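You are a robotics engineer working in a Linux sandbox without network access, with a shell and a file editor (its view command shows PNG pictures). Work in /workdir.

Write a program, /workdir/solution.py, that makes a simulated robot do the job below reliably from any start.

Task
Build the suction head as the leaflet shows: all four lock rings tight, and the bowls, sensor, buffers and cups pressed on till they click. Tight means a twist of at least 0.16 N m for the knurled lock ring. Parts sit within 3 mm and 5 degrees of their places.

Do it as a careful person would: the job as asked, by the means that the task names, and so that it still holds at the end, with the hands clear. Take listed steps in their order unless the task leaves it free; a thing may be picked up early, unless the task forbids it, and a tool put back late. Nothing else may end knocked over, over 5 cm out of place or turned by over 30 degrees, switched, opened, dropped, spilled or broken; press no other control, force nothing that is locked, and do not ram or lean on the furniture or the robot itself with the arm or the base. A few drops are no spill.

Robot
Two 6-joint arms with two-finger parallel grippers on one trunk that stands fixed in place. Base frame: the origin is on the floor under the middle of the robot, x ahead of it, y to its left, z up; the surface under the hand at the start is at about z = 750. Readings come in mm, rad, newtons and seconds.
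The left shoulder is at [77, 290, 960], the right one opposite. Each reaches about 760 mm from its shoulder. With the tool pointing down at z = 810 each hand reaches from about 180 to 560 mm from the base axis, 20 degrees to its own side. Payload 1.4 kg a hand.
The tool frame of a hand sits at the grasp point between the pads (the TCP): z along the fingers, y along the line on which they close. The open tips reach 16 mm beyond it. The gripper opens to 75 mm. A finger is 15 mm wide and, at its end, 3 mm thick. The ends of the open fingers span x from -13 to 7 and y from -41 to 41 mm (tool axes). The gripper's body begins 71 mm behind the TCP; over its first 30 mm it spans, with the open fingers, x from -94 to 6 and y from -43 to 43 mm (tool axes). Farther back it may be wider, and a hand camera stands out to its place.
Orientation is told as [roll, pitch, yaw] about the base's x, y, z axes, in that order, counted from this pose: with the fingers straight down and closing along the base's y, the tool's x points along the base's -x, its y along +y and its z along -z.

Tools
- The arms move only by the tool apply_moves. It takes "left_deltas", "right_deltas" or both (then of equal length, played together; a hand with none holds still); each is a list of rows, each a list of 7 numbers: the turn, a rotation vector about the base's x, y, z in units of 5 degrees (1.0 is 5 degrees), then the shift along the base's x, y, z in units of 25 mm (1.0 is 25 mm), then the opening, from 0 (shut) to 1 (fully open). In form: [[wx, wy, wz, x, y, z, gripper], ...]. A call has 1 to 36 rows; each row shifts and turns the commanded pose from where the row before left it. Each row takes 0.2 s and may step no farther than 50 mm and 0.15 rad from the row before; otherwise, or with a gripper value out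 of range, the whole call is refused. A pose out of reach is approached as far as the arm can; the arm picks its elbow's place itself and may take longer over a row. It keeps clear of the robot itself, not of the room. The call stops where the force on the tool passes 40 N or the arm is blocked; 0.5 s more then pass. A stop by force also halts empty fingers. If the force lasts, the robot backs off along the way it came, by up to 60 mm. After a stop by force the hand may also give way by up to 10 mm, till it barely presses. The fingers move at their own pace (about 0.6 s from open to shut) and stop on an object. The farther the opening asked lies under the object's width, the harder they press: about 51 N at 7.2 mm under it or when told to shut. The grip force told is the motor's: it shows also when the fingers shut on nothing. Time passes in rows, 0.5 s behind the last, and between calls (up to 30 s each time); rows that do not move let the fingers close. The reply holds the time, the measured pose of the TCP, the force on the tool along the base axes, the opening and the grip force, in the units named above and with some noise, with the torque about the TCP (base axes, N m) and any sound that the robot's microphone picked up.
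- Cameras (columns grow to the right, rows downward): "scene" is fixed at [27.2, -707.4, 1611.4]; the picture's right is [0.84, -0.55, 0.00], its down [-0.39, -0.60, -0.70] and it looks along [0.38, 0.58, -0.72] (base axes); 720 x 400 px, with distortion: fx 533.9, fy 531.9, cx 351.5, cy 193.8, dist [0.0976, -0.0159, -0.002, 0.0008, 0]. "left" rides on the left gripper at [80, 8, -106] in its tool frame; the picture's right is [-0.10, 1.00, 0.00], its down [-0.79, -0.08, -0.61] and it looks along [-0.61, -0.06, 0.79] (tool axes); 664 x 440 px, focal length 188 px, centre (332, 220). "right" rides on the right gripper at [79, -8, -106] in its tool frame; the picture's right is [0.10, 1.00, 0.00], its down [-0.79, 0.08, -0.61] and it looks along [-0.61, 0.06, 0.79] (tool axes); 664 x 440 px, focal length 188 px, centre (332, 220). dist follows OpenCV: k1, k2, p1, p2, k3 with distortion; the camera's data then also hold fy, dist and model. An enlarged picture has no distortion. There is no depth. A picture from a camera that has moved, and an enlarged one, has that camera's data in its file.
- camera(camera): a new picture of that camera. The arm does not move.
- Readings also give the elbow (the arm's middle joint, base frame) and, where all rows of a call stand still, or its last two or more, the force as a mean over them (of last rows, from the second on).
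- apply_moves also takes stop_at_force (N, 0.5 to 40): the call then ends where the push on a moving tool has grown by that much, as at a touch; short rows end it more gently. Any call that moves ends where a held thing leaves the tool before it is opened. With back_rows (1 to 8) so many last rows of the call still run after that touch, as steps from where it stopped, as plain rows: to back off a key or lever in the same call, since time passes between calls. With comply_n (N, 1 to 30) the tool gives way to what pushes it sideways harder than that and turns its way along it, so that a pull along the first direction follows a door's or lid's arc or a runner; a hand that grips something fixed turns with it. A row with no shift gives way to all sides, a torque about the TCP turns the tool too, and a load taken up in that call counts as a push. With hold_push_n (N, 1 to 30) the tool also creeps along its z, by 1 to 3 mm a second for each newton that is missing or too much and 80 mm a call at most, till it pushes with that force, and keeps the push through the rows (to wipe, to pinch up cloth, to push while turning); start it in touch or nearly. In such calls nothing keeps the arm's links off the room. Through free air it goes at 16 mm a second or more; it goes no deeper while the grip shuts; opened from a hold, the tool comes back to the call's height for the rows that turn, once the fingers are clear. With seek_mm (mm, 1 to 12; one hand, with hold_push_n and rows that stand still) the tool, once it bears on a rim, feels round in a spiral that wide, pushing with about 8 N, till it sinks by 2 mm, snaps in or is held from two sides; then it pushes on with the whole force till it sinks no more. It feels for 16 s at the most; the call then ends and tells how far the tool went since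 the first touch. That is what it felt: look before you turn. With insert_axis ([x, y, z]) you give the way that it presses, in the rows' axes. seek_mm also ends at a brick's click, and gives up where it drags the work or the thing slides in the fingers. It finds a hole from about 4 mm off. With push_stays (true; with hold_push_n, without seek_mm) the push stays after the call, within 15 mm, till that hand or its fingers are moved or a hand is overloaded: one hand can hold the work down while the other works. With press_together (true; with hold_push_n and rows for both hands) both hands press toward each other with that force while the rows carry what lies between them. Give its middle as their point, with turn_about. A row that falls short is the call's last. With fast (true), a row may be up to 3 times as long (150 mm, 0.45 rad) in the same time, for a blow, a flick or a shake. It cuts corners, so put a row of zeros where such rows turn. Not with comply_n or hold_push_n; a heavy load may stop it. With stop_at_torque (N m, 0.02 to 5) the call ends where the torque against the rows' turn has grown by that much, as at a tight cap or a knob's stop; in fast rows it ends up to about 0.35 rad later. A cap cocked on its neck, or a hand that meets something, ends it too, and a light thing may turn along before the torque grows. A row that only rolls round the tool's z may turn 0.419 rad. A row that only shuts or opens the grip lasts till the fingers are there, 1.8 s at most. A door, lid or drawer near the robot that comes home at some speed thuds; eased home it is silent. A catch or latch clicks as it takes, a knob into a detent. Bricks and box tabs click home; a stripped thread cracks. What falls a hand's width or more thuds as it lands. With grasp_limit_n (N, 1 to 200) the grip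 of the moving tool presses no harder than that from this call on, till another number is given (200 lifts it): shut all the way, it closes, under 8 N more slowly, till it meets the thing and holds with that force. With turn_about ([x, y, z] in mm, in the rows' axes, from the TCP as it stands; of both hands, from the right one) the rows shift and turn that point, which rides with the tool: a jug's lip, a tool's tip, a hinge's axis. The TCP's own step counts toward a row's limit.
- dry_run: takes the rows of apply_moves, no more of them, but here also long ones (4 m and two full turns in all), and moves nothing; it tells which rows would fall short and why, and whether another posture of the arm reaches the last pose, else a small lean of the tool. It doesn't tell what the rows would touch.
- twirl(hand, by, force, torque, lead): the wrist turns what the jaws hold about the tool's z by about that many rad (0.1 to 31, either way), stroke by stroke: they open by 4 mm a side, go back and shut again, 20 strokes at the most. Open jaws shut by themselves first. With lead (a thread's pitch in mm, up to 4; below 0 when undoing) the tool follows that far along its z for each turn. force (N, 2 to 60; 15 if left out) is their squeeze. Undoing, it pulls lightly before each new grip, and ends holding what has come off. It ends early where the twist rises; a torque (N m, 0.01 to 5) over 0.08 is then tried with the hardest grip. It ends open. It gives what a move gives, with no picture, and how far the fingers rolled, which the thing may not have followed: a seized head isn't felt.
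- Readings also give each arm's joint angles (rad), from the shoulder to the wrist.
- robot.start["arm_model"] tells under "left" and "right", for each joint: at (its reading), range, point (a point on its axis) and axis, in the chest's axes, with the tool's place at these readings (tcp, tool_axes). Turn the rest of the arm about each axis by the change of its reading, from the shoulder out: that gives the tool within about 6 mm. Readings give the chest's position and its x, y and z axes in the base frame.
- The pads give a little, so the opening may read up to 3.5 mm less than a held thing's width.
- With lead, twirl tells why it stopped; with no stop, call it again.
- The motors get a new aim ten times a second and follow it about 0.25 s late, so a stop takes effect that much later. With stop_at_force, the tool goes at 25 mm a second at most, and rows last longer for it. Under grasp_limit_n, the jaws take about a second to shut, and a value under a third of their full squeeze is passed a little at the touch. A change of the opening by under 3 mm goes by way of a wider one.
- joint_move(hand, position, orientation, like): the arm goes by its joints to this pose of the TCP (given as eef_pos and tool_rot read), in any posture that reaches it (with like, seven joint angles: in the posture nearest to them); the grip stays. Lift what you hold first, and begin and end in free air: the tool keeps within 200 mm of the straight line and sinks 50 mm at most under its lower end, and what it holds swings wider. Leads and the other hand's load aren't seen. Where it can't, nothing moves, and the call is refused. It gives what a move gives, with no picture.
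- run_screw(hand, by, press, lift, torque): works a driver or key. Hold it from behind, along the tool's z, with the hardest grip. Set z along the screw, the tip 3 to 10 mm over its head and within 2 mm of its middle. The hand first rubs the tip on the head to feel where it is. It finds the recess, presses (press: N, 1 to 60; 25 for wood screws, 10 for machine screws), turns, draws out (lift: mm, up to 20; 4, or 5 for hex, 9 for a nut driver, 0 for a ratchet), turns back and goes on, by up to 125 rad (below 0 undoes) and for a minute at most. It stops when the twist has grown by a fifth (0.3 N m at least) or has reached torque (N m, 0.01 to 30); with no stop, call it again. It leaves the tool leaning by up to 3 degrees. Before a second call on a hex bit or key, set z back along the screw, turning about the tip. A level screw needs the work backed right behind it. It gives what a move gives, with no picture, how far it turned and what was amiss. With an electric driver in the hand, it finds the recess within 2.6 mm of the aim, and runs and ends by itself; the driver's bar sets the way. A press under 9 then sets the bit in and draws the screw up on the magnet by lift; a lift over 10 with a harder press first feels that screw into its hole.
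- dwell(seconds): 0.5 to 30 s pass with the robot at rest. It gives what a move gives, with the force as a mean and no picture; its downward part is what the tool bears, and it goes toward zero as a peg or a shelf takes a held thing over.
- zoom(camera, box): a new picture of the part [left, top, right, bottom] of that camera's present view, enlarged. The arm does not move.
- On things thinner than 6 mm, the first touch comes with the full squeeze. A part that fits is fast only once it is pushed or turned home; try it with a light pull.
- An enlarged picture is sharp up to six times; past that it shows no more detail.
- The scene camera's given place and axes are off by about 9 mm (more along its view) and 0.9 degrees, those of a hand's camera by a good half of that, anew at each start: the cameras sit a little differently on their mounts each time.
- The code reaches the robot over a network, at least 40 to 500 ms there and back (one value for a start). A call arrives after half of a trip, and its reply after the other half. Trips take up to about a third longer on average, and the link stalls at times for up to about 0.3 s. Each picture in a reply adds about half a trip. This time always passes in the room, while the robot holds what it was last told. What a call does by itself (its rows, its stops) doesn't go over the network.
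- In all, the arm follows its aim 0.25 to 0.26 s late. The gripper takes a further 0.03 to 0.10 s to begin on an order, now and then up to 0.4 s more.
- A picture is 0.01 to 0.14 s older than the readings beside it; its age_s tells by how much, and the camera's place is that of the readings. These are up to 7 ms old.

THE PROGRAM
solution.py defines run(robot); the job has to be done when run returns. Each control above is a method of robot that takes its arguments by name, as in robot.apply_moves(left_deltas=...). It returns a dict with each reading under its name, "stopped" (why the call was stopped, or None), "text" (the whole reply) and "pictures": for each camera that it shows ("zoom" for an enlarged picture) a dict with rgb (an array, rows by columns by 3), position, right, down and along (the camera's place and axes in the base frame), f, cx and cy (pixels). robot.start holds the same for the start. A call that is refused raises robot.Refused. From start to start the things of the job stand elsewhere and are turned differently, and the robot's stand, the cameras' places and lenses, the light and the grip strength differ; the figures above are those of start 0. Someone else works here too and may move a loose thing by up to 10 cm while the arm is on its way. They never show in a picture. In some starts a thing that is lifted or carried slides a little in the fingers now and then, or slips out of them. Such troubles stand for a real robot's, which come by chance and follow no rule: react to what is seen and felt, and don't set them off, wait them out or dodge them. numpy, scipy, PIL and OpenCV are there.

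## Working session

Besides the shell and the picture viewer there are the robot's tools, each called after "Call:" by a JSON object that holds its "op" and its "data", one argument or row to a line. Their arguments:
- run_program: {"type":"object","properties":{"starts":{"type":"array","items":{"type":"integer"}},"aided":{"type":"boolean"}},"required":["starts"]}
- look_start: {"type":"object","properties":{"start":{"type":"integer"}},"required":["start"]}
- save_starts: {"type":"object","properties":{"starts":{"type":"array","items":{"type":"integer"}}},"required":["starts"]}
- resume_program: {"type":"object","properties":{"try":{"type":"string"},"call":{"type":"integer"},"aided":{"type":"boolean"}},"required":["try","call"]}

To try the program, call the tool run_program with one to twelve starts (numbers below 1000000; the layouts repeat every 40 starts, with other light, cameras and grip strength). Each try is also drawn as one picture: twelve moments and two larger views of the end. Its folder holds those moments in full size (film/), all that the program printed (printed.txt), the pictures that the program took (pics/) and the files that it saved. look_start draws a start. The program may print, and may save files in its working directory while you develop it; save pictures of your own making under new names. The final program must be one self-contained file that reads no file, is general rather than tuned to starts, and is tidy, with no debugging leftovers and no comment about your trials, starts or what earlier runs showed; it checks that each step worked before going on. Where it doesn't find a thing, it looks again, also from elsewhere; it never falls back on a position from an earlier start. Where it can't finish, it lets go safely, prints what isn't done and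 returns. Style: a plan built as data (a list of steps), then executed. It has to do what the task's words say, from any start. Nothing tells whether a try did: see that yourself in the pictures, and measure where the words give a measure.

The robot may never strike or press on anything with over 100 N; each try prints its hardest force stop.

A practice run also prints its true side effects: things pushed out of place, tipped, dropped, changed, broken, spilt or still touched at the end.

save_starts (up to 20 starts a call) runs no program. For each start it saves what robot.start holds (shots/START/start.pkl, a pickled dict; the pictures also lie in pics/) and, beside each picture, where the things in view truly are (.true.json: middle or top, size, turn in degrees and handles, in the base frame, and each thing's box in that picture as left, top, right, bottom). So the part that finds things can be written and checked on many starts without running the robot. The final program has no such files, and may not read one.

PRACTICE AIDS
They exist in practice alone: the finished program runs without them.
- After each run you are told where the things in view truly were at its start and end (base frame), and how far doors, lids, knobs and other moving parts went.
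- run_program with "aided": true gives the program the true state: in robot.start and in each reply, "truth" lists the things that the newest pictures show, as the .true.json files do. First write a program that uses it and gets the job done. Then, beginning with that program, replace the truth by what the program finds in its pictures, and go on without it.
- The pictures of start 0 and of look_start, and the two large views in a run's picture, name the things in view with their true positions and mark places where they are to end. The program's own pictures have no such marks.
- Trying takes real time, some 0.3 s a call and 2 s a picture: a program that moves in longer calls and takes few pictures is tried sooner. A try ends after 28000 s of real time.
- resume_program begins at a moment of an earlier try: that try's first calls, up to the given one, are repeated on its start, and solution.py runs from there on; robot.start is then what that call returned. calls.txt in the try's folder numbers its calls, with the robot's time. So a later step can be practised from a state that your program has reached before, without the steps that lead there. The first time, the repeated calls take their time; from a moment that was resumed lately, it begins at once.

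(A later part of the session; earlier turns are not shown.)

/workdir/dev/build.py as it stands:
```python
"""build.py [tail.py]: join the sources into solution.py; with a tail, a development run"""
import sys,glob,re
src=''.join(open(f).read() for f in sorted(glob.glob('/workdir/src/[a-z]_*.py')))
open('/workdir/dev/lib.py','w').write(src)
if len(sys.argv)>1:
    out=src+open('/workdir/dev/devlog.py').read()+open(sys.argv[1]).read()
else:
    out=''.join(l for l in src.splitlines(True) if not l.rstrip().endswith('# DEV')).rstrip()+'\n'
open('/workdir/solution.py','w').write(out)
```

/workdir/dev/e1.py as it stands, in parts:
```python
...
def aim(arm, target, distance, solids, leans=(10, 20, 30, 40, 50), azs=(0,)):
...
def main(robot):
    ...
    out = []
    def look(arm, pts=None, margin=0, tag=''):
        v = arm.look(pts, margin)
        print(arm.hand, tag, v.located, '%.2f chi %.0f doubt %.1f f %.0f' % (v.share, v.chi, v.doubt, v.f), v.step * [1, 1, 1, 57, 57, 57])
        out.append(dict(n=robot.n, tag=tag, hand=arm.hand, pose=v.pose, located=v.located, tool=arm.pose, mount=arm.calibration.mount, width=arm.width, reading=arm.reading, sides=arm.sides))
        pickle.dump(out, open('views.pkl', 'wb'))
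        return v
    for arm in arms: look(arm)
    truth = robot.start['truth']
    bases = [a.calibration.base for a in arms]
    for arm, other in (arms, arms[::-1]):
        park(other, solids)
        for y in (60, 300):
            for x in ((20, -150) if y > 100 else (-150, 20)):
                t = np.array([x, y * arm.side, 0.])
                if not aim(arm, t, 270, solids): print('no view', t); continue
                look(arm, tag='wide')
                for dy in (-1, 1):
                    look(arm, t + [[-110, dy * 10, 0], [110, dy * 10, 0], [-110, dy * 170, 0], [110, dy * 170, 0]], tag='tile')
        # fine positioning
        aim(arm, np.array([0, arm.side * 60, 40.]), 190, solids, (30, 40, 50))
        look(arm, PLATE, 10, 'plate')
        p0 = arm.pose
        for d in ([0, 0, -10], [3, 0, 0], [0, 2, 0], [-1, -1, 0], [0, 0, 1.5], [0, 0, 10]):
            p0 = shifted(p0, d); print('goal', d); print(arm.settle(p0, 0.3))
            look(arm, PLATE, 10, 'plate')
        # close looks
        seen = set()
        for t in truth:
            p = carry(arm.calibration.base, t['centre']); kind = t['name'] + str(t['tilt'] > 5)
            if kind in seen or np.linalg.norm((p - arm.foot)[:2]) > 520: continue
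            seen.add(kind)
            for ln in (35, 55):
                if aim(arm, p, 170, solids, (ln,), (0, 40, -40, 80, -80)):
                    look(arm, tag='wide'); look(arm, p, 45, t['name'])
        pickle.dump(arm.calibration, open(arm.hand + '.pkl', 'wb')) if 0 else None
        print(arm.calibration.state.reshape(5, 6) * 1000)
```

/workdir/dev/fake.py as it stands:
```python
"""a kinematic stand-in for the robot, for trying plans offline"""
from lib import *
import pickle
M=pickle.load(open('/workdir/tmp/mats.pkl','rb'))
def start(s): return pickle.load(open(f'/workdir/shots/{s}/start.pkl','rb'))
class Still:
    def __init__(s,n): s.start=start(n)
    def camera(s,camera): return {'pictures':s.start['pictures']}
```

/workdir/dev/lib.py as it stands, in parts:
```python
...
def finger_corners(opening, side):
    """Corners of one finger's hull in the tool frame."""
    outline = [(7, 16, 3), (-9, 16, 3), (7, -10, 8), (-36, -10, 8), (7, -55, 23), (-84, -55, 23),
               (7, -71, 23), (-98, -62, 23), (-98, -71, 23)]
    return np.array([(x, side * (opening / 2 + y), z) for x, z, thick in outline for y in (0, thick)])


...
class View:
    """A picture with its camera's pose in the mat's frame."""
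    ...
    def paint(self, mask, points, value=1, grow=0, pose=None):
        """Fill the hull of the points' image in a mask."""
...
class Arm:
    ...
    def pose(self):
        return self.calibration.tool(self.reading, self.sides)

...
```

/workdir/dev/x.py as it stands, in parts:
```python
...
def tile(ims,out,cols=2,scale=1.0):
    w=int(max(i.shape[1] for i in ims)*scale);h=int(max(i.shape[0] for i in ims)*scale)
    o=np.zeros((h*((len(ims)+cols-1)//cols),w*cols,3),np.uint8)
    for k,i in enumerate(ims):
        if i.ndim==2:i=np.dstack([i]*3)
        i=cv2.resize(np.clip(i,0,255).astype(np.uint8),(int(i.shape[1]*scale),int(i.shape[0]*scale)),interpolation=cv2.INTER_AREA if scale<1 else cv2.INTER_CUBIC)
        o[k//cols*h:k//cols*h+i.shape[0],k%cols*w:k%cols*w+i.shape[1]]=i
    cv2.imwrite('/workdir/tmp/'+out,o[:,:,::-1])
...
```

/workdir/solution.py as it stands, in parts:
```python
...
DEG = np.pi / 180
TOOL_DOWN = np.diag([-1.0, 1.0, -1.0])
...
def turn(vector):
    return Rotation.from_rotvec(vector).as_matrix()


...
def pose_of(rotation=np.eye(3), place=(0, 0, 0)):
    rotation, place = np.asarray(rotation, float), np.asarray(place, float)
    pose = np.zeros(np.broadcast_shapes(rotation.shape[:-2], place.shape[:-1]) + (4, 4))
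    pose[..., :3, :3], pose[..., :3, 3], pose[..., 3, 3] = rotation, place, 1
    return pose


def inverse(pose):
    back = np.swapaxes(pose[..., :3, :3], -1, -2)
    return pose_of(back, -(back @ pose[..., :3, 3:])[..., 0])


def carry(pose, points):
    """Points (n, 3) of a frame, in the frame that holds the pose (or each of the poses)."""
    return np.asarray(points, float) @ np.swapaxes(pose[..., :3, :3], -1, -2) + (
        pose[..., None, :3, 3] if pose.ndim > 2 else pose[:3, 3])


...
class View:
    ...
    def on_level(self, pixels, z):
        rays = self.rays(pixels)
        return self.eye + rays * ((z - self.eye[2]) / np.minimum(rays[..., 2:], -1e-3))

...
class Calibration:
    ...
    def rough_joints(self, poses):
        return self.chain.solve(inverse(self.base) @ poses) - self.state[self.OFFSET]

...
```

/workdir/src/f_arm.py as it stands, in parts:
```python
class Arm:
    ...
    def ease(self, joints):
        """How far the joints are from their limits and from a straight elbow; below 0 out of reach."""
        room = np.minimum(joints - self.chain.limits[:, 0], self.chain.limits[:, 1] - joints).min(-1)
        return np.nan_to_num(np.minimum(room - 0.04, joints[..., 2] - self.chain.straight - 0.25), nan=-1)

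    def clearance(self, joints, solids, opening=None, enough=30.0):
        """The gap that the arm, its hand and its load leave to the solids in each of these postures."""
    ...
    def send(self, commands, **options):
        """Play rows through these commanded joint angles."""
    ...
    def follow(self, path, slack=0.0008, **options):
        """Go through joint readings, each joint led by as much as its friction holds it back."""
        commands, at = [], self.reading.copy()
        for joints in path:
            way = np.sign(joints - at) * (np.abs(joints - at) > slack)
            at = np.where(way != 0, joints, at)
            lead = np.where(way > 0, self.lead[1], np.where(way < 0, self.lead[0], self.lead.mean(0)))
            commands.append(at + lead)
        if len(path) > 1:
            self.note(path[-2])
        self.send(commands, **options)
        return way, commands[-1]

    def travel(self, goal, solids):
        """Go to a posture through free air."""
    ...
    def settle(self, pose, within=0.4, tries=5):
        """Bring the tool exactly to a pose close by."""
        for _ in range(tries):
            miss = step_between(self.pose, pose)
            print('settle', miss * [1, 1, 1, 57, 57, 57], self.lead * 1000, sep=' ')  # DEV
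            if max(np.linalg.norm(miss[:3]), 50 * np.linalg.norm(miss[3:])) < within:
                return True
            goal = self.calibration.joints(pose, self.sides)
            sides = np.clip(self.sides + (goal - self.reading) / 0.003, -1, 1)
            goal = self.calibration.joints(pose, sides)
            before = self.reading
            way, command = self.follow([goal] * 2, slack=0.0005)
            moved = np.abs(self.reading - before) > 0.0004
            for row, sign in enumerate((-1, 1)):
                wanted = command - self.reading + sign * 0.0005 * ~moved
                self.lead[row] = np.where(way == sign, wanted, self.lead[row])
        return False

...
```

```bash
cd /workdir; cut -c1-170 runs/010_start0/dev.txt | head -75; grep -c False runs/010_*/dev.txt
```

```text
left  True 0.87 chi 2 doubt 28.0 f 188 [22.16  2.64  6.17  1.41  2.09  0.74]
right  True 0.80 chi 3 doubt 27.6 f 188 [11.91 -7.41 19.67  0.55  2.36 -1.26]
left wide True 0.88 chi 6 doubt 9.7 f 188 [-6.18  5.04  1.38  1.17 -0.44  0.05]
left tile True 0.82 chi 1 doubt 1.7 f 475 [-0.11 -0.04  0.36  0.02  0.06 -0.02]
left tile True 0.72 chi 1 doubt 1.3 f 465 [-0.09 -0.09  0.4   0.02  0.02 -0.01]
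left wide True 0.88 chi 1 doubt 2.9 f 188 [-0.36 -0.32 -0.16 -0.06  0.15 -0.17]
left tile True 0.88 chi 2 doubt 1.3 f 412 [-0.1   0.21  0.15 -0.04 -0.14 -0.08]
left tile True 0.85 chi 1 doubt 1.1 f 431 [-0.14 -0.02  0.1   0.01 -0.11 -0.06]
left wide True 0.83 chi 7 doubt 1.7 f 188 [-3.16  1.76 -0.98 -0.04  0.1  -0.09]
left tile True 0.64 chi 0 doubt 2.3 f 656 [ 0.07  0.    0.02 -0.02 -0.01  0.03]
left tile True 0.97 chi 1 doubt 1.4 f 442 [-0.25  0.12  0.06  0.06 -0.04  0.09]
left wide True 0.88 chi 2 doubt 0.9 f 188 [ 0.62  0.06  0.21  0.07 -0.08  0.07]
left tile True 0.86 chi 1 doubt 1.3 f 413 [ 0.4   0.12 -0.01  0.03 -0.05  0.03]
left tile True 0.89 chi 0 doubt 1.2 f 428 [ 0.19  0.09  0.04  0.03 -0.03  0.  ]
left plate True 0.78 chi 1 doubt 1.3 f 307 [ 0.24 -0.09  0.23  0.01  0.01 -0.1 ]
goal [0, 0, -10]
settle [  0.   0. -10.   0.   0.   0.] [[ -5.5 -13.  -13.   -8.   -6.   -6. ]
 [  5.5  13.   13.    8.    6.    6. ]]
settle [ 2.31 -2.71  7.24 -0.98 -0.74  0.09] [[ -5.5 -13.  -13.   -8.   -6.   -6. ]
 [  5.5  13.   13.    8.    6.    6. ]]
settle [ 1.8  -1.1   3.65 -0.51 -0.4   0.09] [[ -5.5 -13.  -13.   -8.   -6.   -6. ]
 [  5.5  13.   13.    8.    6.    6. ]]
settle [-0.15  0.07  1.35 -0.09 -0.1   0.03] [[ -5.5 -13.  -13.   -8.   -6.   -6. ]
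 [  5.5  13.   13.    8.    6.    6. ]]
settle [ 0.47 -1.28  2.71 -0.38 -0.28 -0.01] [[ -5.5 -13.  -13.   -8.   -6.   -6. ]
 [  5.5  13.   13.    8.    6.    6. ]]
False
left plate True 0.85 chi 5 doubt 0.8 f 302 [-0.35 -0.37  0.34 -0.11 -0.01 -0.1 ]
goal [3, 0, 0]
settle [ 3.59 -1.22 -0.42  0.01 -0.05 -0.18] [[ -5.5 -13.  -13.   -8.   -6.   -6. ]
 [  5.5  13.   13.    8.    6.    6. ]]
settle [-0.91  2.35 -4.18  0.35  0.29 -0.05] [[ -5.5 -13.  -13.   -8.   -6.   -6. ]
 [  5.5  13.   13.    8.    6.    6. ]]
settle [ 1.39 -0.78  4.32 -0.45 -0.31 -0.08] [[ -5.5 -13.  -13.   -8.   -6.   -6. ]
 [  5.5  13.   13.    8.    6.    6. ]]
settle [ 1.16  0.45  1.49 -0.18 -0.27  0.1 ] [[ -5.5 -13.  -13.   -8.   -6.   -6. ]
 [  5.5  13.   13.    8.    6.    6. ]]
settle [ 1.18  1.04  1.38 -0.15 -0.19  0.26] [[ -5.5 -13.  -13.   -8.   -6.   -6. ]
 [  5.5  13.   13.    8.    6.    6. ]]
False
left plate True 0.82 chi 18 doubt 0.7 f 300 [-0.89 -0.63 -0.01 -0.11  0.12 -0.19]
goal [0, 2, 0]
settle [ 2.01  0.65  3.36 -0.17 -0.33 -0.08] [[ -5.5 -13.  -13.   -8.   -6.   -6. ]
 [  5.5  13.   13.    8.    6.    6. ]]
settle [ 0.66 -0.17  6.27 -0.57 -0.41  0.17] [[ -5.5 -13.  -13.   -8.   -6.   -6. ]
 [  5.5  13.   13.    8.    6.    6. ]]
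settle [ 0.69 -1.21  5.59 -0.61 -0.5   0.06] [[ -5.5 -13.  -13.   -8.   -6.   -6. ]
 [  5.5  13.   13.    8.    6.    6. ]]
settle [-0.27 -0.73  5.15 -0.5  -0.36 -0.02] [[ -5.5 -13.  -13.   -8.   -6.   -6. ]
 [  5.5  13.   13.    8.    6.    6. ]]
settle [ 0.78 -0.67  5.42 -0.43 -0.4  -0.05] [[ -5.5 -13.  -13.   -8.   -6.   -6. ]
 [  5.5  13.   13.    8.    6.    6. ]]
False
left plate True 0.80 chi 1 doubt 0.7 f 297 [-0.22 -0.06  0.03 -0.01  0.03 -0.08]
goal [-1, -1, 0]
settle [ 0.63 -4.1   6.75 -0.67 -0.44 -0.18] [[ -5.5 -13.  -13.   -8.   -6.   -6. ]
 [  5.5  13.   13.    8.    6.    6. ]]
settle [-0.07  0.61  0.94 -0.08 -0.11  0.05] [[ -5.5 -13.  -13.   -8.   -6.   -6. ]
 [  5.5  13.   13.    8.    6.    6. ]]
settle [ 0.4  -0.2   2.71 -0.25 -0.19  0.03] [[ -5.5 -13.  -13.   -8.   -6.   -6. ]
 [  5.5  13.   13.    8.    6.    6. ]]
settle [ 2.34 -2.23  8.22 -0.79 -0.65  0.13] [[ -5.5 -13.  -13.   -8.   -6.   -6. ]
 [  5.5  13.   13.    8.    6.    6. ]]
settle [ 2.57 -2.52  6.6  -0.68 -0.59 -0.04] [[ -5.5 -13.  -13.   -8.   -6.   -6. ]
 [  5.5  13.   13.    8.    6.    6. ]]
False
left plate True 0.84 chi 0 doubt 0.7 f 299 [-0.06  0.03  0.1  -0.01  0.   -0.05]
goal [0, 0, 1.5]
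settle [ 2.42 -3.38  5.13 -0.49 -0.4  -0.13] [[ -5.5 -13.  -13.   -8.   -6.   -6. ]
 [  5.5  13.   13.    8.    6.    6. ]]
settle [-0.42  0.4  -1.73 -0.04  0.07  0.02] [[ -5.5 -13.  -13.   -8.   -6.   -6. ]
 [  5.5  13.   13.    8.    6.    6. ]]
settle [-0.08  0.77 -1.16  0.08 -0.05  0.11] [[ -5.5 -13.  -13.   -8.   -6.   -6. ]
 [  5.5  13.   13.    8.    6.    6. ]]
settle [ 0.67  0.07  1.41 -0.02 -0.18  0.08] [[ -5.5 -13.  -13.   -8.   -6.   -6. ]
runs/010_start0/dev.txt:13
runs/010_start18/dev.txt:16
runs/010_start2/dev.txt:18
```

View /workdir/runs/010_start18/film.png

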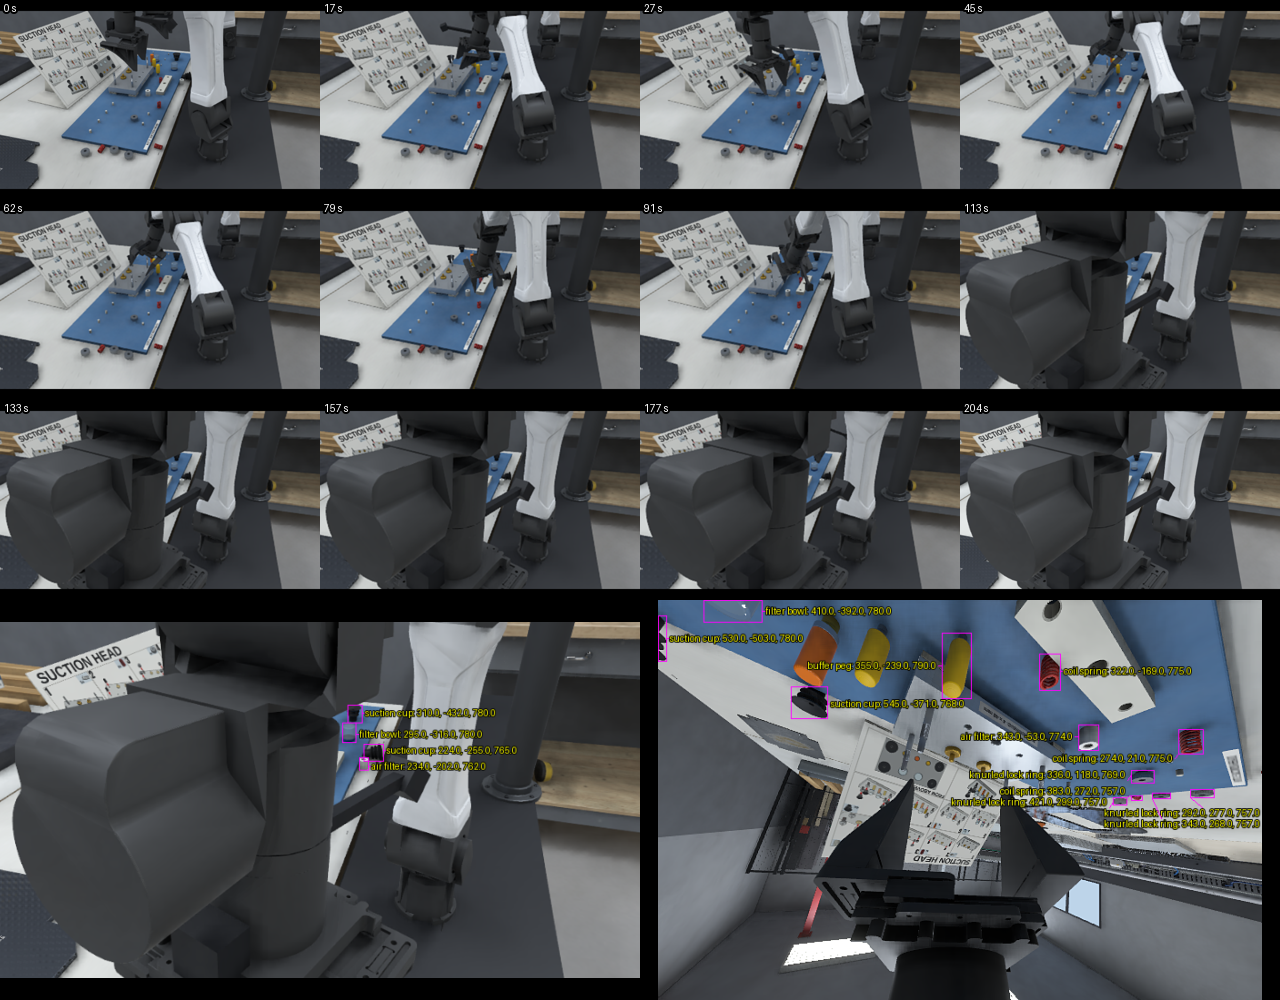

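```bash
cd /workdir; cat > dev/rec.py <<'E'
"""reading recorded runs"""
from lib import *
import pickle
from x import tile
np.set_printoptions(precision=2,suppress=True,linewidth=200)
def calls(d):
    f=open(f'/workdir/runs/{d}/calls.pkl','rb');out=[]
    while True:
        try: out.append(pickle.load(f))
        except (EOFError,pickle.UnpicklingError): return out
def shot(reply,cam=None):
    p=dict(reply['pictures'][cam] if cam else list(reply['pictures'].values())[0]);p['rgb']=cv2.imdecode(p['rgb'],cv2.IMREAD_UNCHANGED);return p
def views(d,tag=None):
    C=calls(d);out=[]
    for r in pickle.load(open(f'/workdir/runs/{d}/views.pkl','rb')):
        if tag and not any(t in r['tag'] for t in ([tag] if isinstance(tag,str) else tag)): continue
        v=View(shot(C[r['n']][2]),r['pose']);v.__dict__.update({k:x for k,x in r.items() if k!='pose'});v.truth=C[r['n']][2].get('truth')
        for side in (-1,1): v.paint(v.hidden,finger_corners(v.width,side),1,3,v.mount)
        v.paint(v.hidden, np.array([(x, y, z) for x in (-94, 6) for y in (-45, 45) for z in (-68, -110)]),1, 3, v.mount)
        out.append(v)
    return out
E
cat > /tmp/p.py <<'E'
import sys; sys.path.insert(0,'/workdir/dev')
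from rec import *
from fake import start
print([np.round(start(s)['pictures']['scene']['position']).astype(int).tolist() for s in range(20)])
V=views('010_start18','tile')
tile([v.rgb for v in V],'a.png',4,0.6)
ims=[]
for d in ('010_start0','010_start2','010_start18'):
    ims+=[v.rgb[:,112:552] for v in views(d,['coil','air','ring','cup','bowl','peg'])]
print(len(ims));tile(ims[:40],'b.png',8,0.45)
E
rm -f tmp/a.png tmp/b.png; python /tmp/p.py; grep -h -v -e settle -e goal -e '^ \[  5.5' -e plate runs/010_start18/dev.txt | cut -c1-120 | head -50
```

```text
[[27, -707, 1611], [-33, -232, 1783], [56, -1116, 1536], [131, 1088, 1136], [92, -941, 1842], [90, -17, 1894], [19, -15, 1473], [508, 465, 1650], [127, -179, 1803], [118, -919, 1396], [168, 883, 1180], [111, 689, 1936], [94, 922, 1096], [97, -929, 1246], [182, -209, 1814], [-101, -446, 1726], [91, -873, 1241], [152, -218, 1826], [51, 754, 1286], [105, 70, 1844]]
44
left  True 0.90 chi 6 doubt 27.8 f 188 [-19.35  -7.53  -6.43  -2.59  -6.15  -0.65]
right  True 0.93 chi 1 doubt 27.2 f 188 [-9.8  -4.83  5.06  0.94  1.    2.1 ]
left wide True 0.89 chi 4 doubt 10.0 f 188 [ 1.65  7.35 -4.17  0.1  -0.39 -0.05]
left tile True 0.81 chi 0 doubt 1.6 f 480 [ 0.04 -0.13  0.04 -0.    0.03 -0.01]
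left tile True 0.77 chi 0 doubt 1.3 f 458 [ 0.01 -0.1   0.13 -0.    0.03  0.01]
left wide True 0.90 chi 2 doubt 3.2 f 188 [-0.32 -2.13  0.17  0.01  0.    0.11]
left tile True 0.86 chi 2 doubt 1.2 f 387 [-0.43  0.3  -0.11 -0.05 -0.1   0.02]
left tile True 0.88 chi 1 doubt 1.1 f 411 [-0.23  0.05 -0.06  0.01 -0.07 -0.01]
left wide True 0.90 chi 2 doubt 1.1 f 188 [-0.03  0.45  0.3   0.11  0.04  0.01]
left tile True 0.32 chi 0 doubt 2.2 f 686 [-0.04  0.03 -0.03 -0.01  0.01  0.01]
left tile True 0.97 chi 0 doubt 1.5 f 488 [-0.03  0.18  0.01  0.03  0.02 -0.01]
left wide True 0.86 chi 4 doubt 0.9 f 188 [-0.58  1.28  0.41 -0.05 -0.13 -0.02]
left tile True 0.89 chi 0 doubt 1.3 f 424 [ 0.2   0.08 -0.05  0.03 -0.03 -0.01]
left tile True 0.94 chi 0 doubt 1.2 f 427 [ 0.08  0.05  0.01  0.02 -0.02 -0.01]
False
False
False
False
False
False
left wide True 0.83 chi 10 doubt 0.9 f 188 [-0.79  1.3   0.2  -0.17  0.14  0.18]
left coil spring True 0.36 chi 1 doubt 2.5 f 770 [-0.28  0.09  0.01 -0.    0.05  0.01]
left wide True 0.84 chi 5 doubt 1.0 f 188 [ 0.17 -0.73  0.32 -0.02  0.05  0.19]
left coil spring True 0.89 chi 4 doubt 2.2 f 772 [ 0.01 -0.16  0.25 -0.05 -0.    0.19]
left wide True 0.86 chi 2 doubt 0.5 f 188 [ 0.19 -0.16  0.06 -0.12  0.03  0.03]
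left air filter True 0.74 chi 0 doubt 1.8 f 756 [ 0.04 -0.1   0.   -0.02 -0.02  0.01]
left wide True 0.87 chi 3 doubt 0.5 f 188 [-0.03 -0.55  0.39 -0.05  0.05 -0.02]
left air filter True 0.96 chi 2 doubt 1.9 f 774 [ 0.09 -0.37 -0.11 -0.01 -0.05 -0.07]
[[-18185.06   8069.26   1670.47      6.72    -16.04    -27.81]
 [     1.05     -3.41      3.89   -109.41     -1.22     16.74]
 [     0.        1.05      0.42      4.43      9.85      0.34]
 [    -2.97     -0.53     -0.45     -0.38     -0.77     -0.67]
 [  6157.79    391.85  -2191.91     -2.77      1.13     -1.47]]
right wide True 0.91 chi 2 doubt 2.3 f 188 [ 1.69 -2.37  0.54 -0.09  0.15 -0.1 ]
right tile True 0.93 chi 0 doubt 1.4 f 426 [-0.06  0.03  0.12 -0.02  0.03 -0.02]
right tile True 0.95 chi 0 doubt 1.2 f 422 [-0.1  -0.01  0.16 -0.01 -0.   -0.03]
right wide True 0.94 chi 6 doubt 3.8 f 188 [ 1.4  -6.69  1.18 -0.07  0.26  0.19]
right tile True 0.86 chi 1 doubt 1.5 f 461 [-0.14  0.12  0.09 -0.   -0.12  0.03]
right tile True 0.91 chi 0 doubt 1.3 f 467 [ 0.14 -0.06  0.14  0.03 -0.02 -0.01]
right wide True 0.93 chi 0 doubt 4.7 f 188 [-0.44  0.52 -0.54  0.08  0.09 -0.02]
right tile True 0.89 chi 0 doubt 2.7 f 477 [-0.32 -0.19  0.02  0.02 -0.03 -0.02]
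right tile True 0.76 chi 0 doubt 2.2 f 475 [-0.16 -0.43  0.03  0.08 -0.   -0.03]
right wide True 0.95 chi 1 doubt 0.9 f 188 [ 0.63  0.56 -0.03  0.03  0.05  0.03]
right tile True 1.00 chi 0 doubt 1.2 f 405 [ 0.02  0.03 -0.03  0.02 -0.    0.04]
right tile True 0.98 chi 0 doubt 1.1 f 413 [ 0.06 -0.16  0.08  0.04 -0.01  0.03]
False
True
False
False
False
```

View /workdir/tmp/a.png

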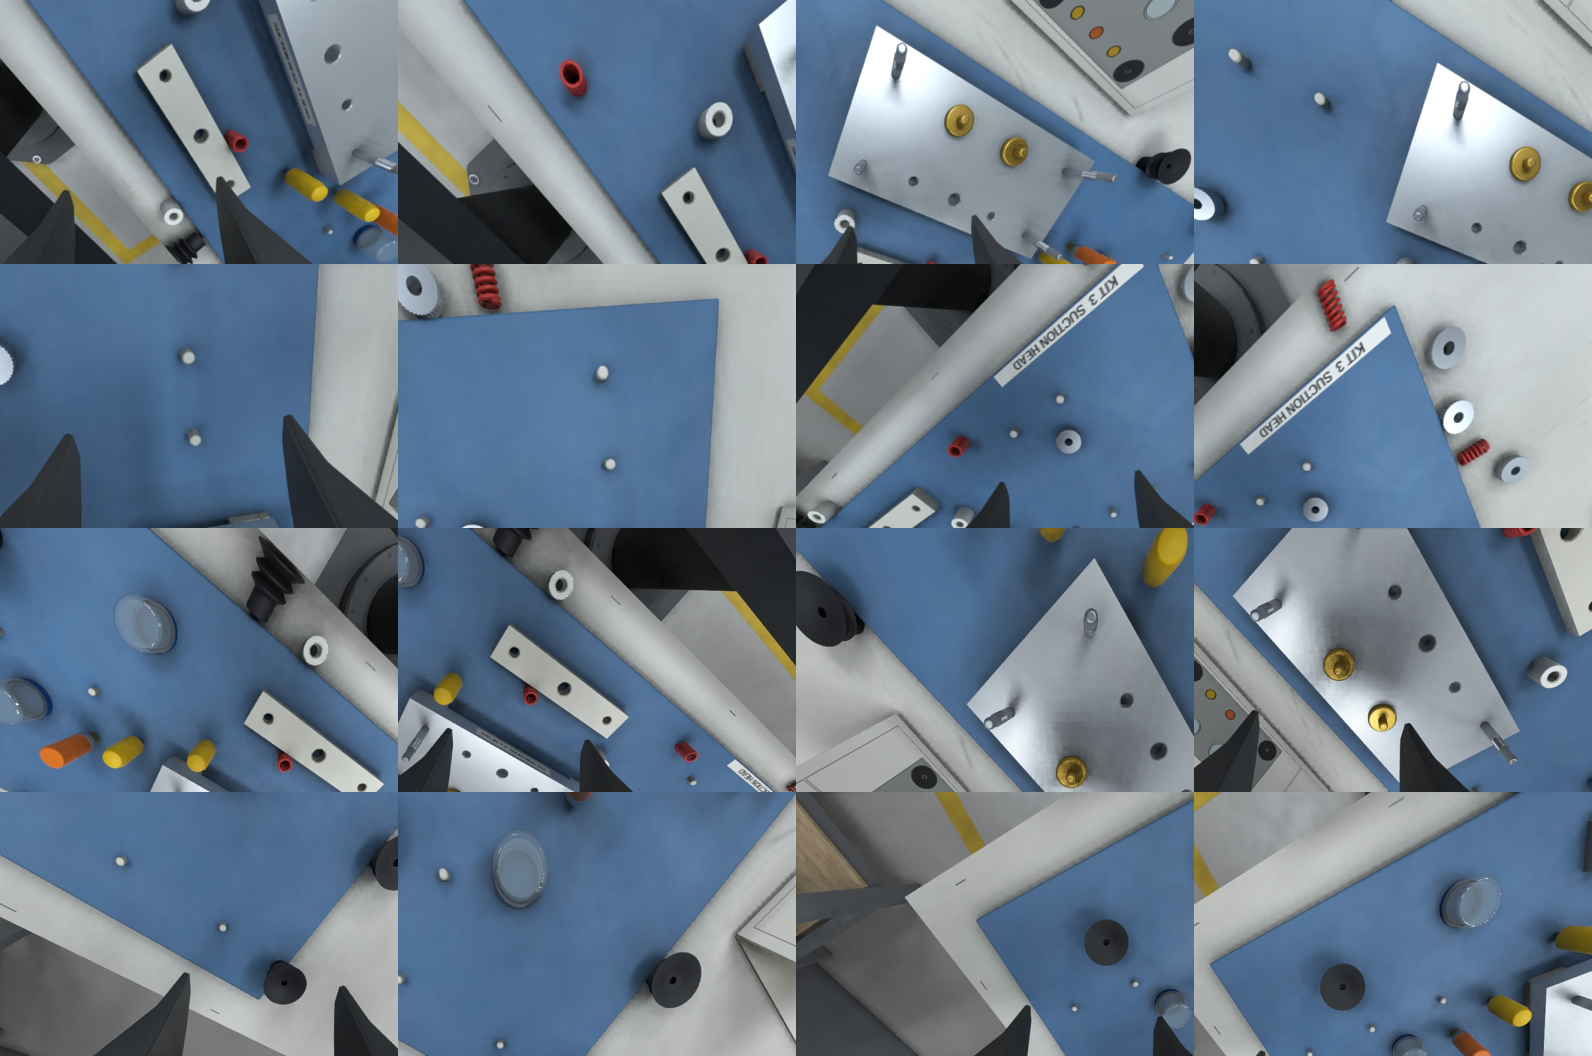

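View /workdir/tmp/b.png

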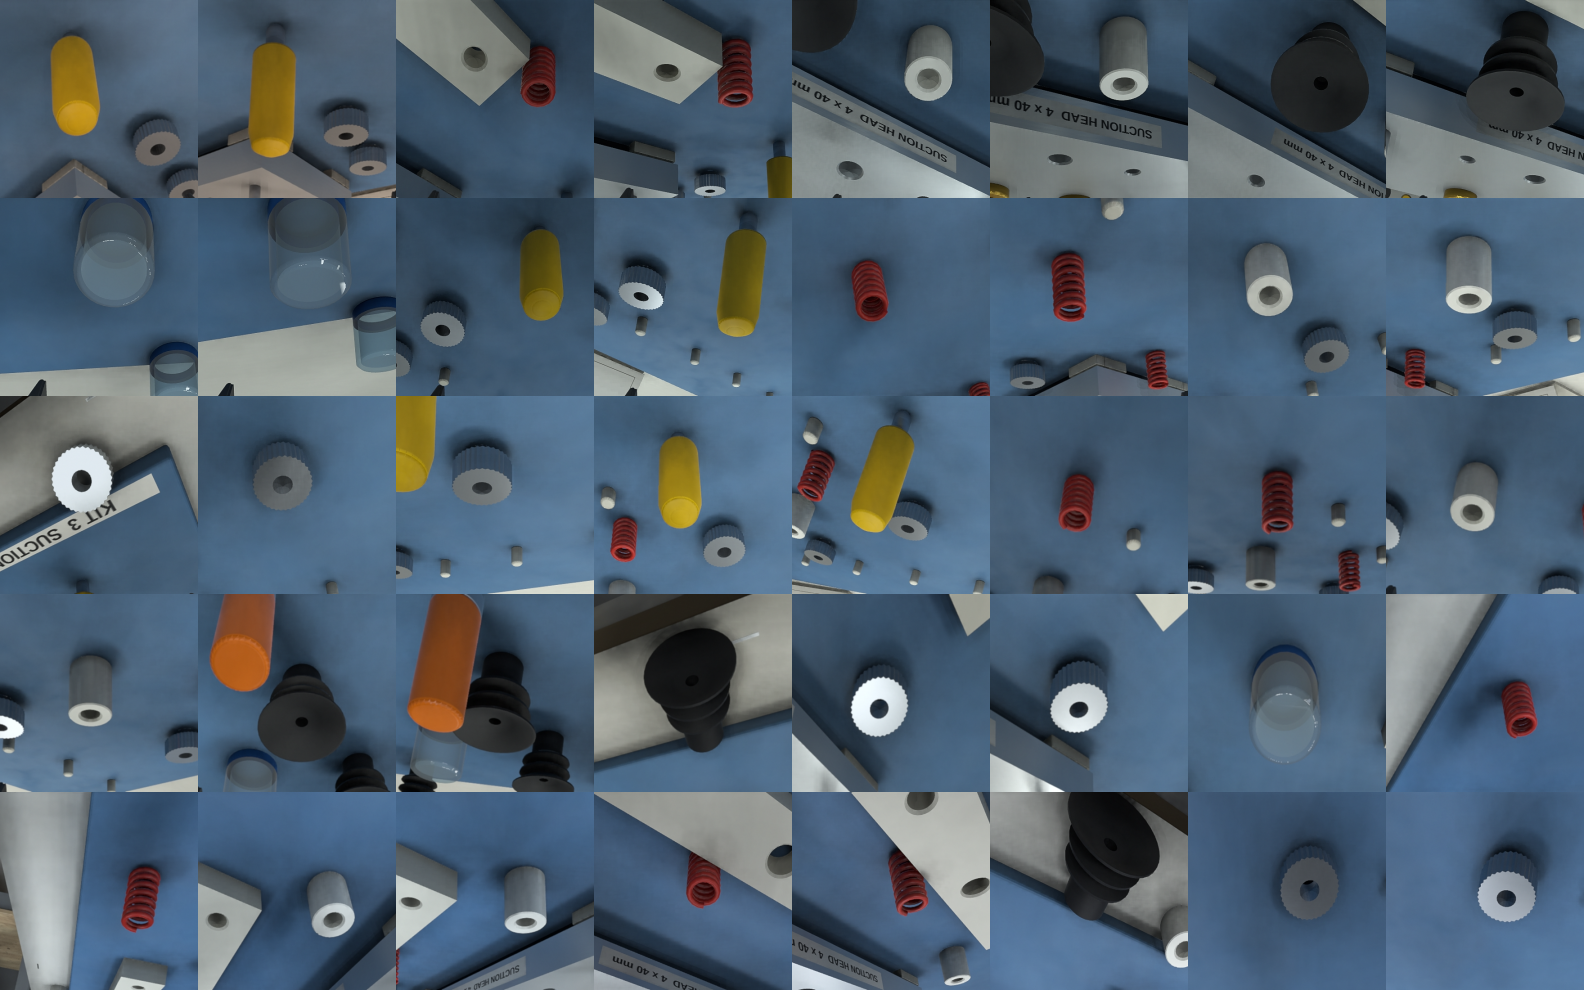

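```bash
cd /workdir; python - <<'E'
p='/workdir/src/f_arm.py';s=open(p).read()
s=s.replace('''        commands, at = [], self.reading.copy()
        for joints in path:
            way = np.sign(joints - at) * (np.abs(joints - at) > slack)
            at = np.where(way != 0, joints, at)
''','''        commands, at, way = [], self.reading.copy(), np.zeros(6)
        for joints in path:
            going = np.abs(joints - at) > slack
            way, at = np.where(going, np.sign(joints - at), way), np.where(going, joints, at)
''')
s=s.replace("print('settle', miss * [1, 1, 1, 57, 57, 57], self.lead * 1000, sep=' ')","print('settle', miss * [1, 1, 1, 57, 57, 57], self.lead.ravel() * 1000, sep=' ')")
s=s.replace('''            moved = np.abs(self.reading - before) > 0.0004
''','''            moved = np.abs(self.reading - before) > 0.0004
            print('   want', (goal - before) * 1000, 'went', (self.reading - before) * 1000)  # DEV
''')
open(p,'w').write(s)
s=open('/workdir/dev/e1.py').read()
s=s.replace("    truth = robot.start['truth']\n","    truth = list(robot.start['truth'])\n")
s=s.replace("                    look(arm, t + [[-110, dy * 10, 0], [110, dy * 10, 0], [-110, dy * 170, 0], [110, dy * 170, 0]], tag='tile')\n",
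"""                    v = look(arm, t + [[-110, dy * 10, 0], [110, dy * 10, 0], [-110, dy * 170, 0], [110, dy * 170, 0]], tag='tile')
                    h = cv2.cvtColor(v.rgb, cv2.COLOR_RGB2HSV); m = (h[..., 0] > 7) & (h[..., 0] < 16) & (h[..., 1] > 170) & (h[..., 2] > 70)
                    if m.sum() > 1200 and len(truth) < 17:
                        p = v.on_level(np.median(np.argwhere(m), 0)[::-1], 42); p[2] = 32
                        truth.insert(0, dict(name='sensor', tilt=0, centre=carry(inverse(arm.calibration.base), p)))
""")
s=s.replace("[0, 0, 1.5], [0, 0, 10])","[0, 0, 1.5], [0, 0, 10], [0, 0, -5], [0, 0, -5])")
s=s.replace("""            for ln in (35, 55):
                if aim(arm, p, 170, solids, (ln,), (0, 40, -40, 80, -80)):
                    look(arm, tag='wide'); look(arm, p, 45, t['name'])""","""            for ln, azs in ((30, (0,)), (55, (50, 30, 70)), (55, (-50, -30, -70))):
                if aim(arm, p, 170, solids, (ln,), azs):
                    look(arm, tag='wide'); look(arm, p, 45, t['name'])
            for az in (0, 30, -30, 60, -60):
                R = turn((np.arctan2(*(p - arm.foot)[1::-1]) + az * DEG) * Z) @ turn(-42 * DEG * Y) @ TOOL_DOWN
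                q = arm.calibration.rough_joints(pose_of(R, p * [1, 1, 0] + [0, 0, 55] - R[:, 2] * [50, 50, 0]))
                if arm.ease(q) > 0 and arm.clearance(q[None], solids[:-1])[0] > 15 and arm.clearance(q[None], solids[-1:])[0] > -8:
                    try: arm.travel(q, solids)
                    except Trouble: continue
                    look(arm, tag='wide'); look(arm, p, 42, t['name']); break""")
s=s.replace("        pickle.dump(arm.calibration, open(arm.hand + '.pkl', 'wb')) if 0 else None\n","""        aim(arm, np.array([-100, arm.side * 260, 0.]), 240, solids)
        for w in (75, 45, 20, 0):
            arm.opening = w; arm.send([arm.reading]); robot.dwell(seconds=0.6); arm.send([arm.reading])
            look(arm, carry(arm.pose, [[0, -w / 2 - 20, 20], [0, w / 2 + 20, 20], [7, 0, -40], [-50, 0, -30]]), 3, 'fingers')
        arm.opening = 75
""")
open('/workdir/dev/e1.py','w').write(s)
E
python dev/build.py dev/e1.py; python -c "import ast;ast.parse(open('solution.py').read())"
```

```text
(no output)
```

Call:
{"op": "run_program", "data": {
  "starts": [1,11],
  "aided": true
}}

```text
start 1: the program ran to its end; ended at 276 s after 268 calls; force stops 0; side effects: none; picture: runs/011_start1/film.png
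truly, at the start (base frame, mm): coil spring middle [413.0, 52.0, 775.0], turned -16.0 degrees; coil spring middle [307.0, 249.0, 775.0], turned -10.0 degrees; coil spring middle [330.0, -18.0, 775.0], turned 13.0 degrees; coil spring middle [256.0, 146.0, 775.0], turned -107.0 degrees; air filter middle [254.0, 15.0, 774.0], turned 151.0 degrees; air filter middle [396.0, 296.0, 774.0], turned -17.0 degrees; knurled lock ring middle [344.0, 355.0, 757.0], turned 27.0 degrees; suction cup middle [446.0, -256.0, 780.0], turned 66.0 degrees; knurled lock ring middle [228.0, 240.0, 757.0], turned -103.0 degrees; suction cup middle [282.0, -200.0, 780.0], turned 126.0 degrees; knurled lock ring middle [439.0, 130.0, 769.0], turned -34.0 degrees; suction cup middle [254.0, -428.0, 780.0], turned -14.0 degrees; knurled lock ring middle [346.0, 72.0, 769.0], turned 40.0 degrees; suction cup middle [496.0, -420.0, 780.0], turned 58.0 degrees; filter bowl middle [292.0, -295.0, 780.0], turned 12.0 degrees; buffer peg middle [346.0, -207.0, 790.0], turned 168.0 degrees
truly, at the end (base frame, mm): coil spring middle [413.0, 52.0, 775.0], turned -16.0 degrees; coil spring middle [307.0, 249.0, 775.0], turned -10.0 degrees; coil spring middle [330.0, -18.0, 775.0], turned 13.0 degrees; coil spring middle [256.0, 146.0, 775.0], turned -107.0 degrees; air filter middle [254.0, 15.0, 774.0], turned 151.0 degrees; air filter middle [396.0, 296.0, 774.0], turned -17.0 degrees; knurled lock ring middle [344.0, 355.0, 757.0], turned 27.0 degrees; suction cup middle [446.0, -256.0, 780.0], turned 66.0 degrees; knurled lock ring middle [228.0, 240.0, 757.0], turned -103.0 degrees; suction cup middle [282.0, -200.0, 780.0], turned 126.0 degrees; knurled lock ring middle [439.0, 130.0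, 769.0], turned -34.0 degrees; suction cup middle [254.0, -428.0, 780.0], turned -14.0 degrees; knurled lock ring middle [346.0, 72.0, 769.0], turned 40.0 degrees; suction cup middle [496.0, -420.0, 780.0], turned 58.0 degrees; filter bowl middle [292.0, -295.0, 780.0], turned 12.0 degrees; buffer peg middle [346.0, -207.0, 790.0], turned 168.0 degrees
wall 367 cpu 8

start 11: the program ran to its end; ended at 256 s after 260 calls; force stops 0; side effects: none; picture: runs/011_start11/film.png
truly, at the start (base frame, mm): coil spring middle [518.0, 282.0, 775.0], turned 159.0 degrees; coil spring middle [371.0, 259.0, 775.0], turned -69.0 degrees; coil spring middle [452.0, 185.0, 775.0], turned -118.0 degrees; coil spring middle [452.0, 344.0, 775.0], turned -141.0 degrees; air filter middle [327.0, 316.0, 759.0], turned 89.0 degrees; air filter middle [410.0, 336.0, 774.0], turned 92.0 degrees; knurled lock ring middle [369.0, 107.0, 769.0], turned 112.0 degrees; suction cup middle [335.0, 43.0, 768.0], turned -6.0 degrees; knurled lock ring middle [490.0, 189.0, 769.0], turned 76.0 degrees; suction cup middle [437.0, -55.0, 780.0], turned 133.0 degrees; knurled lock ring middle [404.0, 393.0, 757.0], turned 154.0 degrees; suction cup middle [327.0, -114.0, 765.0], turned 24.0 degrees; knurled lock ring middle [422.0, 266.0, 769.0], turned 140.0 degrees; suction cup middle [610.0, -326.0, 780.0], turned -173.0 degrees; filter bowl middle [592.0, -204.0, 780.0], turned 130.0 degrees; buffer peg middle [404.0, -253.0, 790.0], turned -7.0 degrees
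truly, at the end (base frame, mm): coil spring middle [518.0, 282.0, 775.0], turned 159.0 degrees; coil spring middle [371.0, 259.0, 775.0], turned -69.0 degrees; coil spring middle [452.0, 185.0, 775.0], turned -118.0 degrees; coil spring middle [452.0, 344.0, 775.0], turned -141.0 degrees; air filter middle [327.0, 316.0, 759.0], turned 89.0 degrees; air filter middle [410.0, 336.0, 774.0], turned 92.0 degrees; knurled lock ring middle [369.0, 107.0, 769.0], turned 112.0 degrees; suction cup middle [335.0, 43.0, 768.0], turned -6.0 degrees; knurled lock ring middle [490.0, 189.0, 769.0], turned 76.0 degrees; suction cup middle [437.0, -55.0, 780.0], turned 133.0 degrees; knurled lock ring middle [404.0, 393.0, 757.0], turned 154.0 degrees; suction cup middle [327.0, -114.0, 765.0], turned 24.0 degrees; knurled lock ring middle [422.0, 266.0, 769.0], turned 140.0 degrees; suction cup middle [610.0, -326.0, 780.0], turned -173.0 degrees; filter bowl middle [592.0, -204.0, 780.0], turned 130.0 degrees; buffer peg middle [404.0, -253.0, 790.0], turned -7.0 degrees
wall 357 cpu 7
```

```bash
cd /workdir; grep -e settle -e goal -e want runs/011_start1/dev.txt | cut -c1-190 | head -60; cat > /tmp/p.py <<'E'
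import sys; sys.path.insert(0,'/workdir/dev')
from rec import *
ims=[];best={}
for d in ('011_start1','011_start11'):
    for v in views(d,['coil','air','ring','cup','bowl','peg','sensor']):
        if v.pose[2,3]<95: best.setdefault(v.tag,[]).append(v.rgb[:,112:552])
ims=[x for k in best for x in best[k][:2]]
ims+=[v.rgb[:,112:552] for v in views('011_start1','fingers')[1:3]]
tile(ims,'b.png',4,0.85)
E
rm -f tmp/b.png; python /tmp/p.py
```

```text
goal [0, 0, -10]
settle [  0.   0. -10.   0.   0.   0.] [ -5.5 -13.  -13.   -8.   -6.   -6.    5.5  13.   13.    8.    6.    6. ]
   want [  0.18  -5.87  50.8  -44.64   0.06   0.18] went [ -1.27  -2.57  68.82 -54.08   0.01   0.  ]
settle [ 1.48 -1.54  6.03 -0.42 -0.47 -0.01] [ -5.5  -16.3  -13.     1.44  -6.    -6.     5.5   13.    -5.02   8.     6.     6.  ]
   want [  0.38  -3.09 -19.05   9.74   0.05   0.18] went [ -1.64  -4.74 -26.08  14.72  -0.73  -0.02]
settle [-0.38  0.21 -2.55  0.14  0.11 -0.  ] [ -5.5  -14.65  -5.97   1.44  -6.    -6.     5.5   13.    -5.02   3.02   6.     6.  ]
   want [ 0.81  1.8   8.06 -5.23  0.77  0.2 ] went [ 4.39 -2.14  8.6  -6.11  5.11  0.36]
settle [-0.19  0.22 -1.67 -0.03  0.29 -0.  ] [ -5.5  -14.65  -5.97   2.32  -6.    -6.     1.92  16.93  -5.55   3.02   1.67   6.  ]
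   want [-2.4   4.47 -0.63  0.87 -4.38 -0.16] went [-5.05  3.92  0.59 -3.05 -6.84  0.97]
settle [-0.    0.97 -0.1   0.22  0.04  0.01] [ -2.85 -14.65  -7.18   2.32  -3.54  -6.     1.92  17.48  -5.55   6.94   1.67   6.  ]
   want [-1.09  0.79 -1.31  4.07  2.48 -1.19] went [-0.71  5.92 -7.55  7.8   1.04 -1.5 ]
goal [3, 0, 0]
settle [ 2.61 -0.15  0.29 -0.04 -0.01 -0.19] [ -3.23 -14.65  -0.94   2.32  -3.54  -5.7    1.92  12.35  -5.55   3.21   3.11   6.  ]
   want [ -4.09  16.35 -30.75  13.99  -2.55  -6.4 ] went [ -1.55  12.07 -13.28   6.02  -2.47  -0.47]
settle [ 1.35 -0.7   2.63 -0.12 -0.27 -0.3 ] [ -5.77 -14.65 -18.41   2.32  -3.63 -11.63   1.92  16.63  -5.55  11.18   3.11   6.  ]
   want [ -0.59   4.09 -17.47   7.97  -0.11  -5.93] went [  0.16  15.08 -37.86  20.28   1.57  -8.52]
settle [-0.61  0.28  0.1  -0.2  -0.04  0.13] [ -7.01 -14.65   1.99   2.32  -3.63  -9.04   1.92   5.64  -5.55  -1.13   3.11   6.  ]
   want [ -0.62 -12.08  21.6  -12.28  -1.67   2.67] went [ -1.23  -5.19  14.6  -11.86  -1.53   7.39]
settle [-0.34  0.65  1.22  0.04 -0.06 -0.24] [ -6.41 -21.54   1.99   1.91  -3.76  -9.04   1.92   5.64   1.45  -1.13   3.11   1.28]
   want [-0.34 -6.8   6.97 -0.42 -0.15 -4.76] went [  0.51 -15.46  11.01  -0.26   0.68  -5.34]
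settle [ 0.2  -0.17 -3.21  0.12  0.21  0.03] [ -6.41 -12.89   1.99   1.91  -3.76  -8.46   1.92   5.64  -2.59  -1.13   3.11   1.28]
   want [-0.46  9.85 -4.81 -0.15 -0.82  0.58] went [  0.53  -3.3   20.62 -14.45  -2.34  -0.38]
goal [0, 2, 0]
settle [ 1.79  1.06 -0.66 -0.22  0.15  0.32] [ -6.41 -12.89 -23.44   1.91  -2.25  -8.46   1.92  18.79  -2.59  -1.13   3.11   2.74]
   want [-7.92  4.41 -4.98  0.02 -4.41  1.67] went [-6.68  4.06 -4.51 -6.5  -3.04  3.59]
settle [-1.11  0.91 -0.26  0.21  0.29 -0.12] [ -7.64 -12.89 -23.91   1.91  -3.62  -8.46   1.92  19.13  -2.59  -1.13   3.11   0.83]
   want [-0.27  0.52 -0.67  6.64 -1.36 -1.91] went [ 1.49  0.4  -2.89  0.66 -1.56 -5.29]
settle [-1.34  1.24 -0.81  0.25  0.36  0.21] [ -7.64 -12.89 -21.69   1.91  -3.41  -5.08   1.92  19.76  -2.59   4.85   3.11   0.83]
   want [-0.59  0.15  2.45  5.98  0.21  3.34] went [-3.89  0.55 12.28  2.1  -0.63  1.36]
settle [ 0.5  -1.22  2.56 -0.2  -0.24  0.05] [ -4.34 -12.89 -21.69   1.91  -3.41  -5.08   1.92  19.76 -12.42   8.73   3.11   2.81]
   want [  2.2   -0.38 -10.25   3.88   0.9    1.98] went [ 4.06  0.78 -7.99  5.19  0.44  0.97]
settle [ 0.38 -0.8   1.   -0.15 -0.18  0.02] [ -4.34 -12.89 -23.95   1.91  -3.41  -5.08   0.06  19.76 -12.42   7.42   3.56   3.82]
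   want [ 1.33 -1.13 -2.16 -1.34  0.46  1.01] went [  1.55 -10.69  -2.32 -10.25  -0.03   3.83]
goal [-1, -1, 0]
settle [-3.32  0.04 -4.5   0.57  0.74 -0.27] [ -4.34  -3.32 -23.79  10.82  -3.41  -5.08  -0.16  19.76 -12.42   7.42   3.56   1.  ]
   want [ 4.04 10.33 -1.69  8.96 -1.45 -0.67] went [ 1.17  3.78 -3.26  6.14 -1.11  0.07]
settle [-1.12  0.75 -3.1   0.34  0.39 -0.06] [ -4.34  -3.32 -22.21  10.82  -3.76  -6.32   2.71  26.31 -12.42  10.24   3.56   1.  ]
   want [ 0.66  6.4   1.43  2.82 -0.35 -0.74] went [-0.4   6.81 14.88 -4.55 -1.5  -3.83]
settle [ 0.81 -0.98  3.57 -0.22 -0.26  0.16] [ -4.34  -3.32 -22.21  10.82  -3.76  -3.23   3.78  25.9  -25.86  17.61   3.56   1.  ]
   want [  0.76  -0.31 -14.28   7.37   1.14   3.09] went [  0.48   2.73 -24.87  21.13   0.21   0.44]
settle [ 0.8  -0.89 -1.07 -0.23 -0.27  0.13] [ -4.34  -3.32 -11.62  10.82  -3.76  -3.23   4.05  25.9  -25.86   3.85   4.99   3.65]
   want [  0.65  -3.62  11.86 -13.81   0.93   2.65] went [ 0.72 -2.04 -4.19 -2.89  0.43  2.4 ]
settle [-0.45  0.34 -3.15  0.11  0.09  0.01] [ -4.34  -4.9  -11.62  -0.11  -3.76  -3.23   3.99  25.9   -9.81   3.85   5.5    3.91]
   want [  0.48  -1.67  16.05 -10.93   0.51   0.25] went [ -1.07   1.86  15.43 -13.2    0.4   -0.93]
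goal [0, 0, 1.5]
settle [-0.77 -1.47  3.21 -0.15  0.02 -0.08] [ -4.34  -8.44 -11.62   2.17  -3.76  -3.23   3.99  25.9   -9.19   3.85   6.1    3.91]
   want [  4.34   1.93 -16.99  12.69  -1.91   1.63] went [ 3.45  4.87  2.77 -2.29 -3.73  4.76]
settle [ 0.71 -0.43  5.94 -0.11 -0.35 -0.17] [ -4.34  -8.44 -31.37   2.17  -1.94  -3.23   4.87  22.96  -9.19  18.83   6.1    0.77]
   want [  0.78  -2.78 -19.75  14.98   1.85  -3.16] went [  1.86  -5.21 -20.92  19.52   3.54  -3.17]
settle [ 0.6  -0.39 -1.16 -0.12 -0.01  0.01] [ -4.34  -6.01 -30.2    2.17  -1.94  -3.22   3.79  22.96  -9.19  14.29   4.41   0.77]
   want [-1.26  2.26  1.41 -4.5  -1.68  0.01] went [ -5.34   2.93   3.97 -15.14  -3.54  -0.49]
settle [-1.37  1.52  0.48  0.36  0.28  0.06] [ -0.25  -6.01 -30.2   12.8   -0.07  -3.22   3.79  22.29 -11.75  14.29   4.41   0.77]
   want [ 0.09 -0.57 -2.39 10.6   1.85  0.5 ] went [ 0.82 -1.15 -3.42 10.67  1.83  0.91]
settle [-0.07  0.14 -0.44  0.04  0.04 -0.02] [ -0.25  -5.43 -29.17  12.8   -0.07  -3.22   3.79  22.29 -11.75  14.22   4.43   0.36]
   want [-0.12  0.54  0.88 -0.07  0.03 -0.41] went [-0.01  5.94  7.14 -0.02 -0.2  -0.69]
goal [0, 0, 10]
settle [ 2.38 -1.09 13.3  -0.41 -0.39  0.17] [ -0.25  -5.43 -29.17  12.8   -0.07  -3.22   3.79  16.89 -18.01  14.22   4.43   0.36]
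   want [ -3.28   9.97 -69.77  49.73  -0.55   1.33] went [ -1.52  10.68 -69.47  45.72  -1.67   1.87]
settle [-0.41  0.76  0.31  0.16  0.08  0.  ] [ -2.01  -5.43 -29.47  12.8    1.05  -3.22   3.79  16.18 -18.01  18.22   4.43  -0.18]
   want [-0.39 -0.87 -0.29  4.    1.11 -0.54] went [  1.98  -1.4  -13.96  16.61   2.31  -1.91]
```

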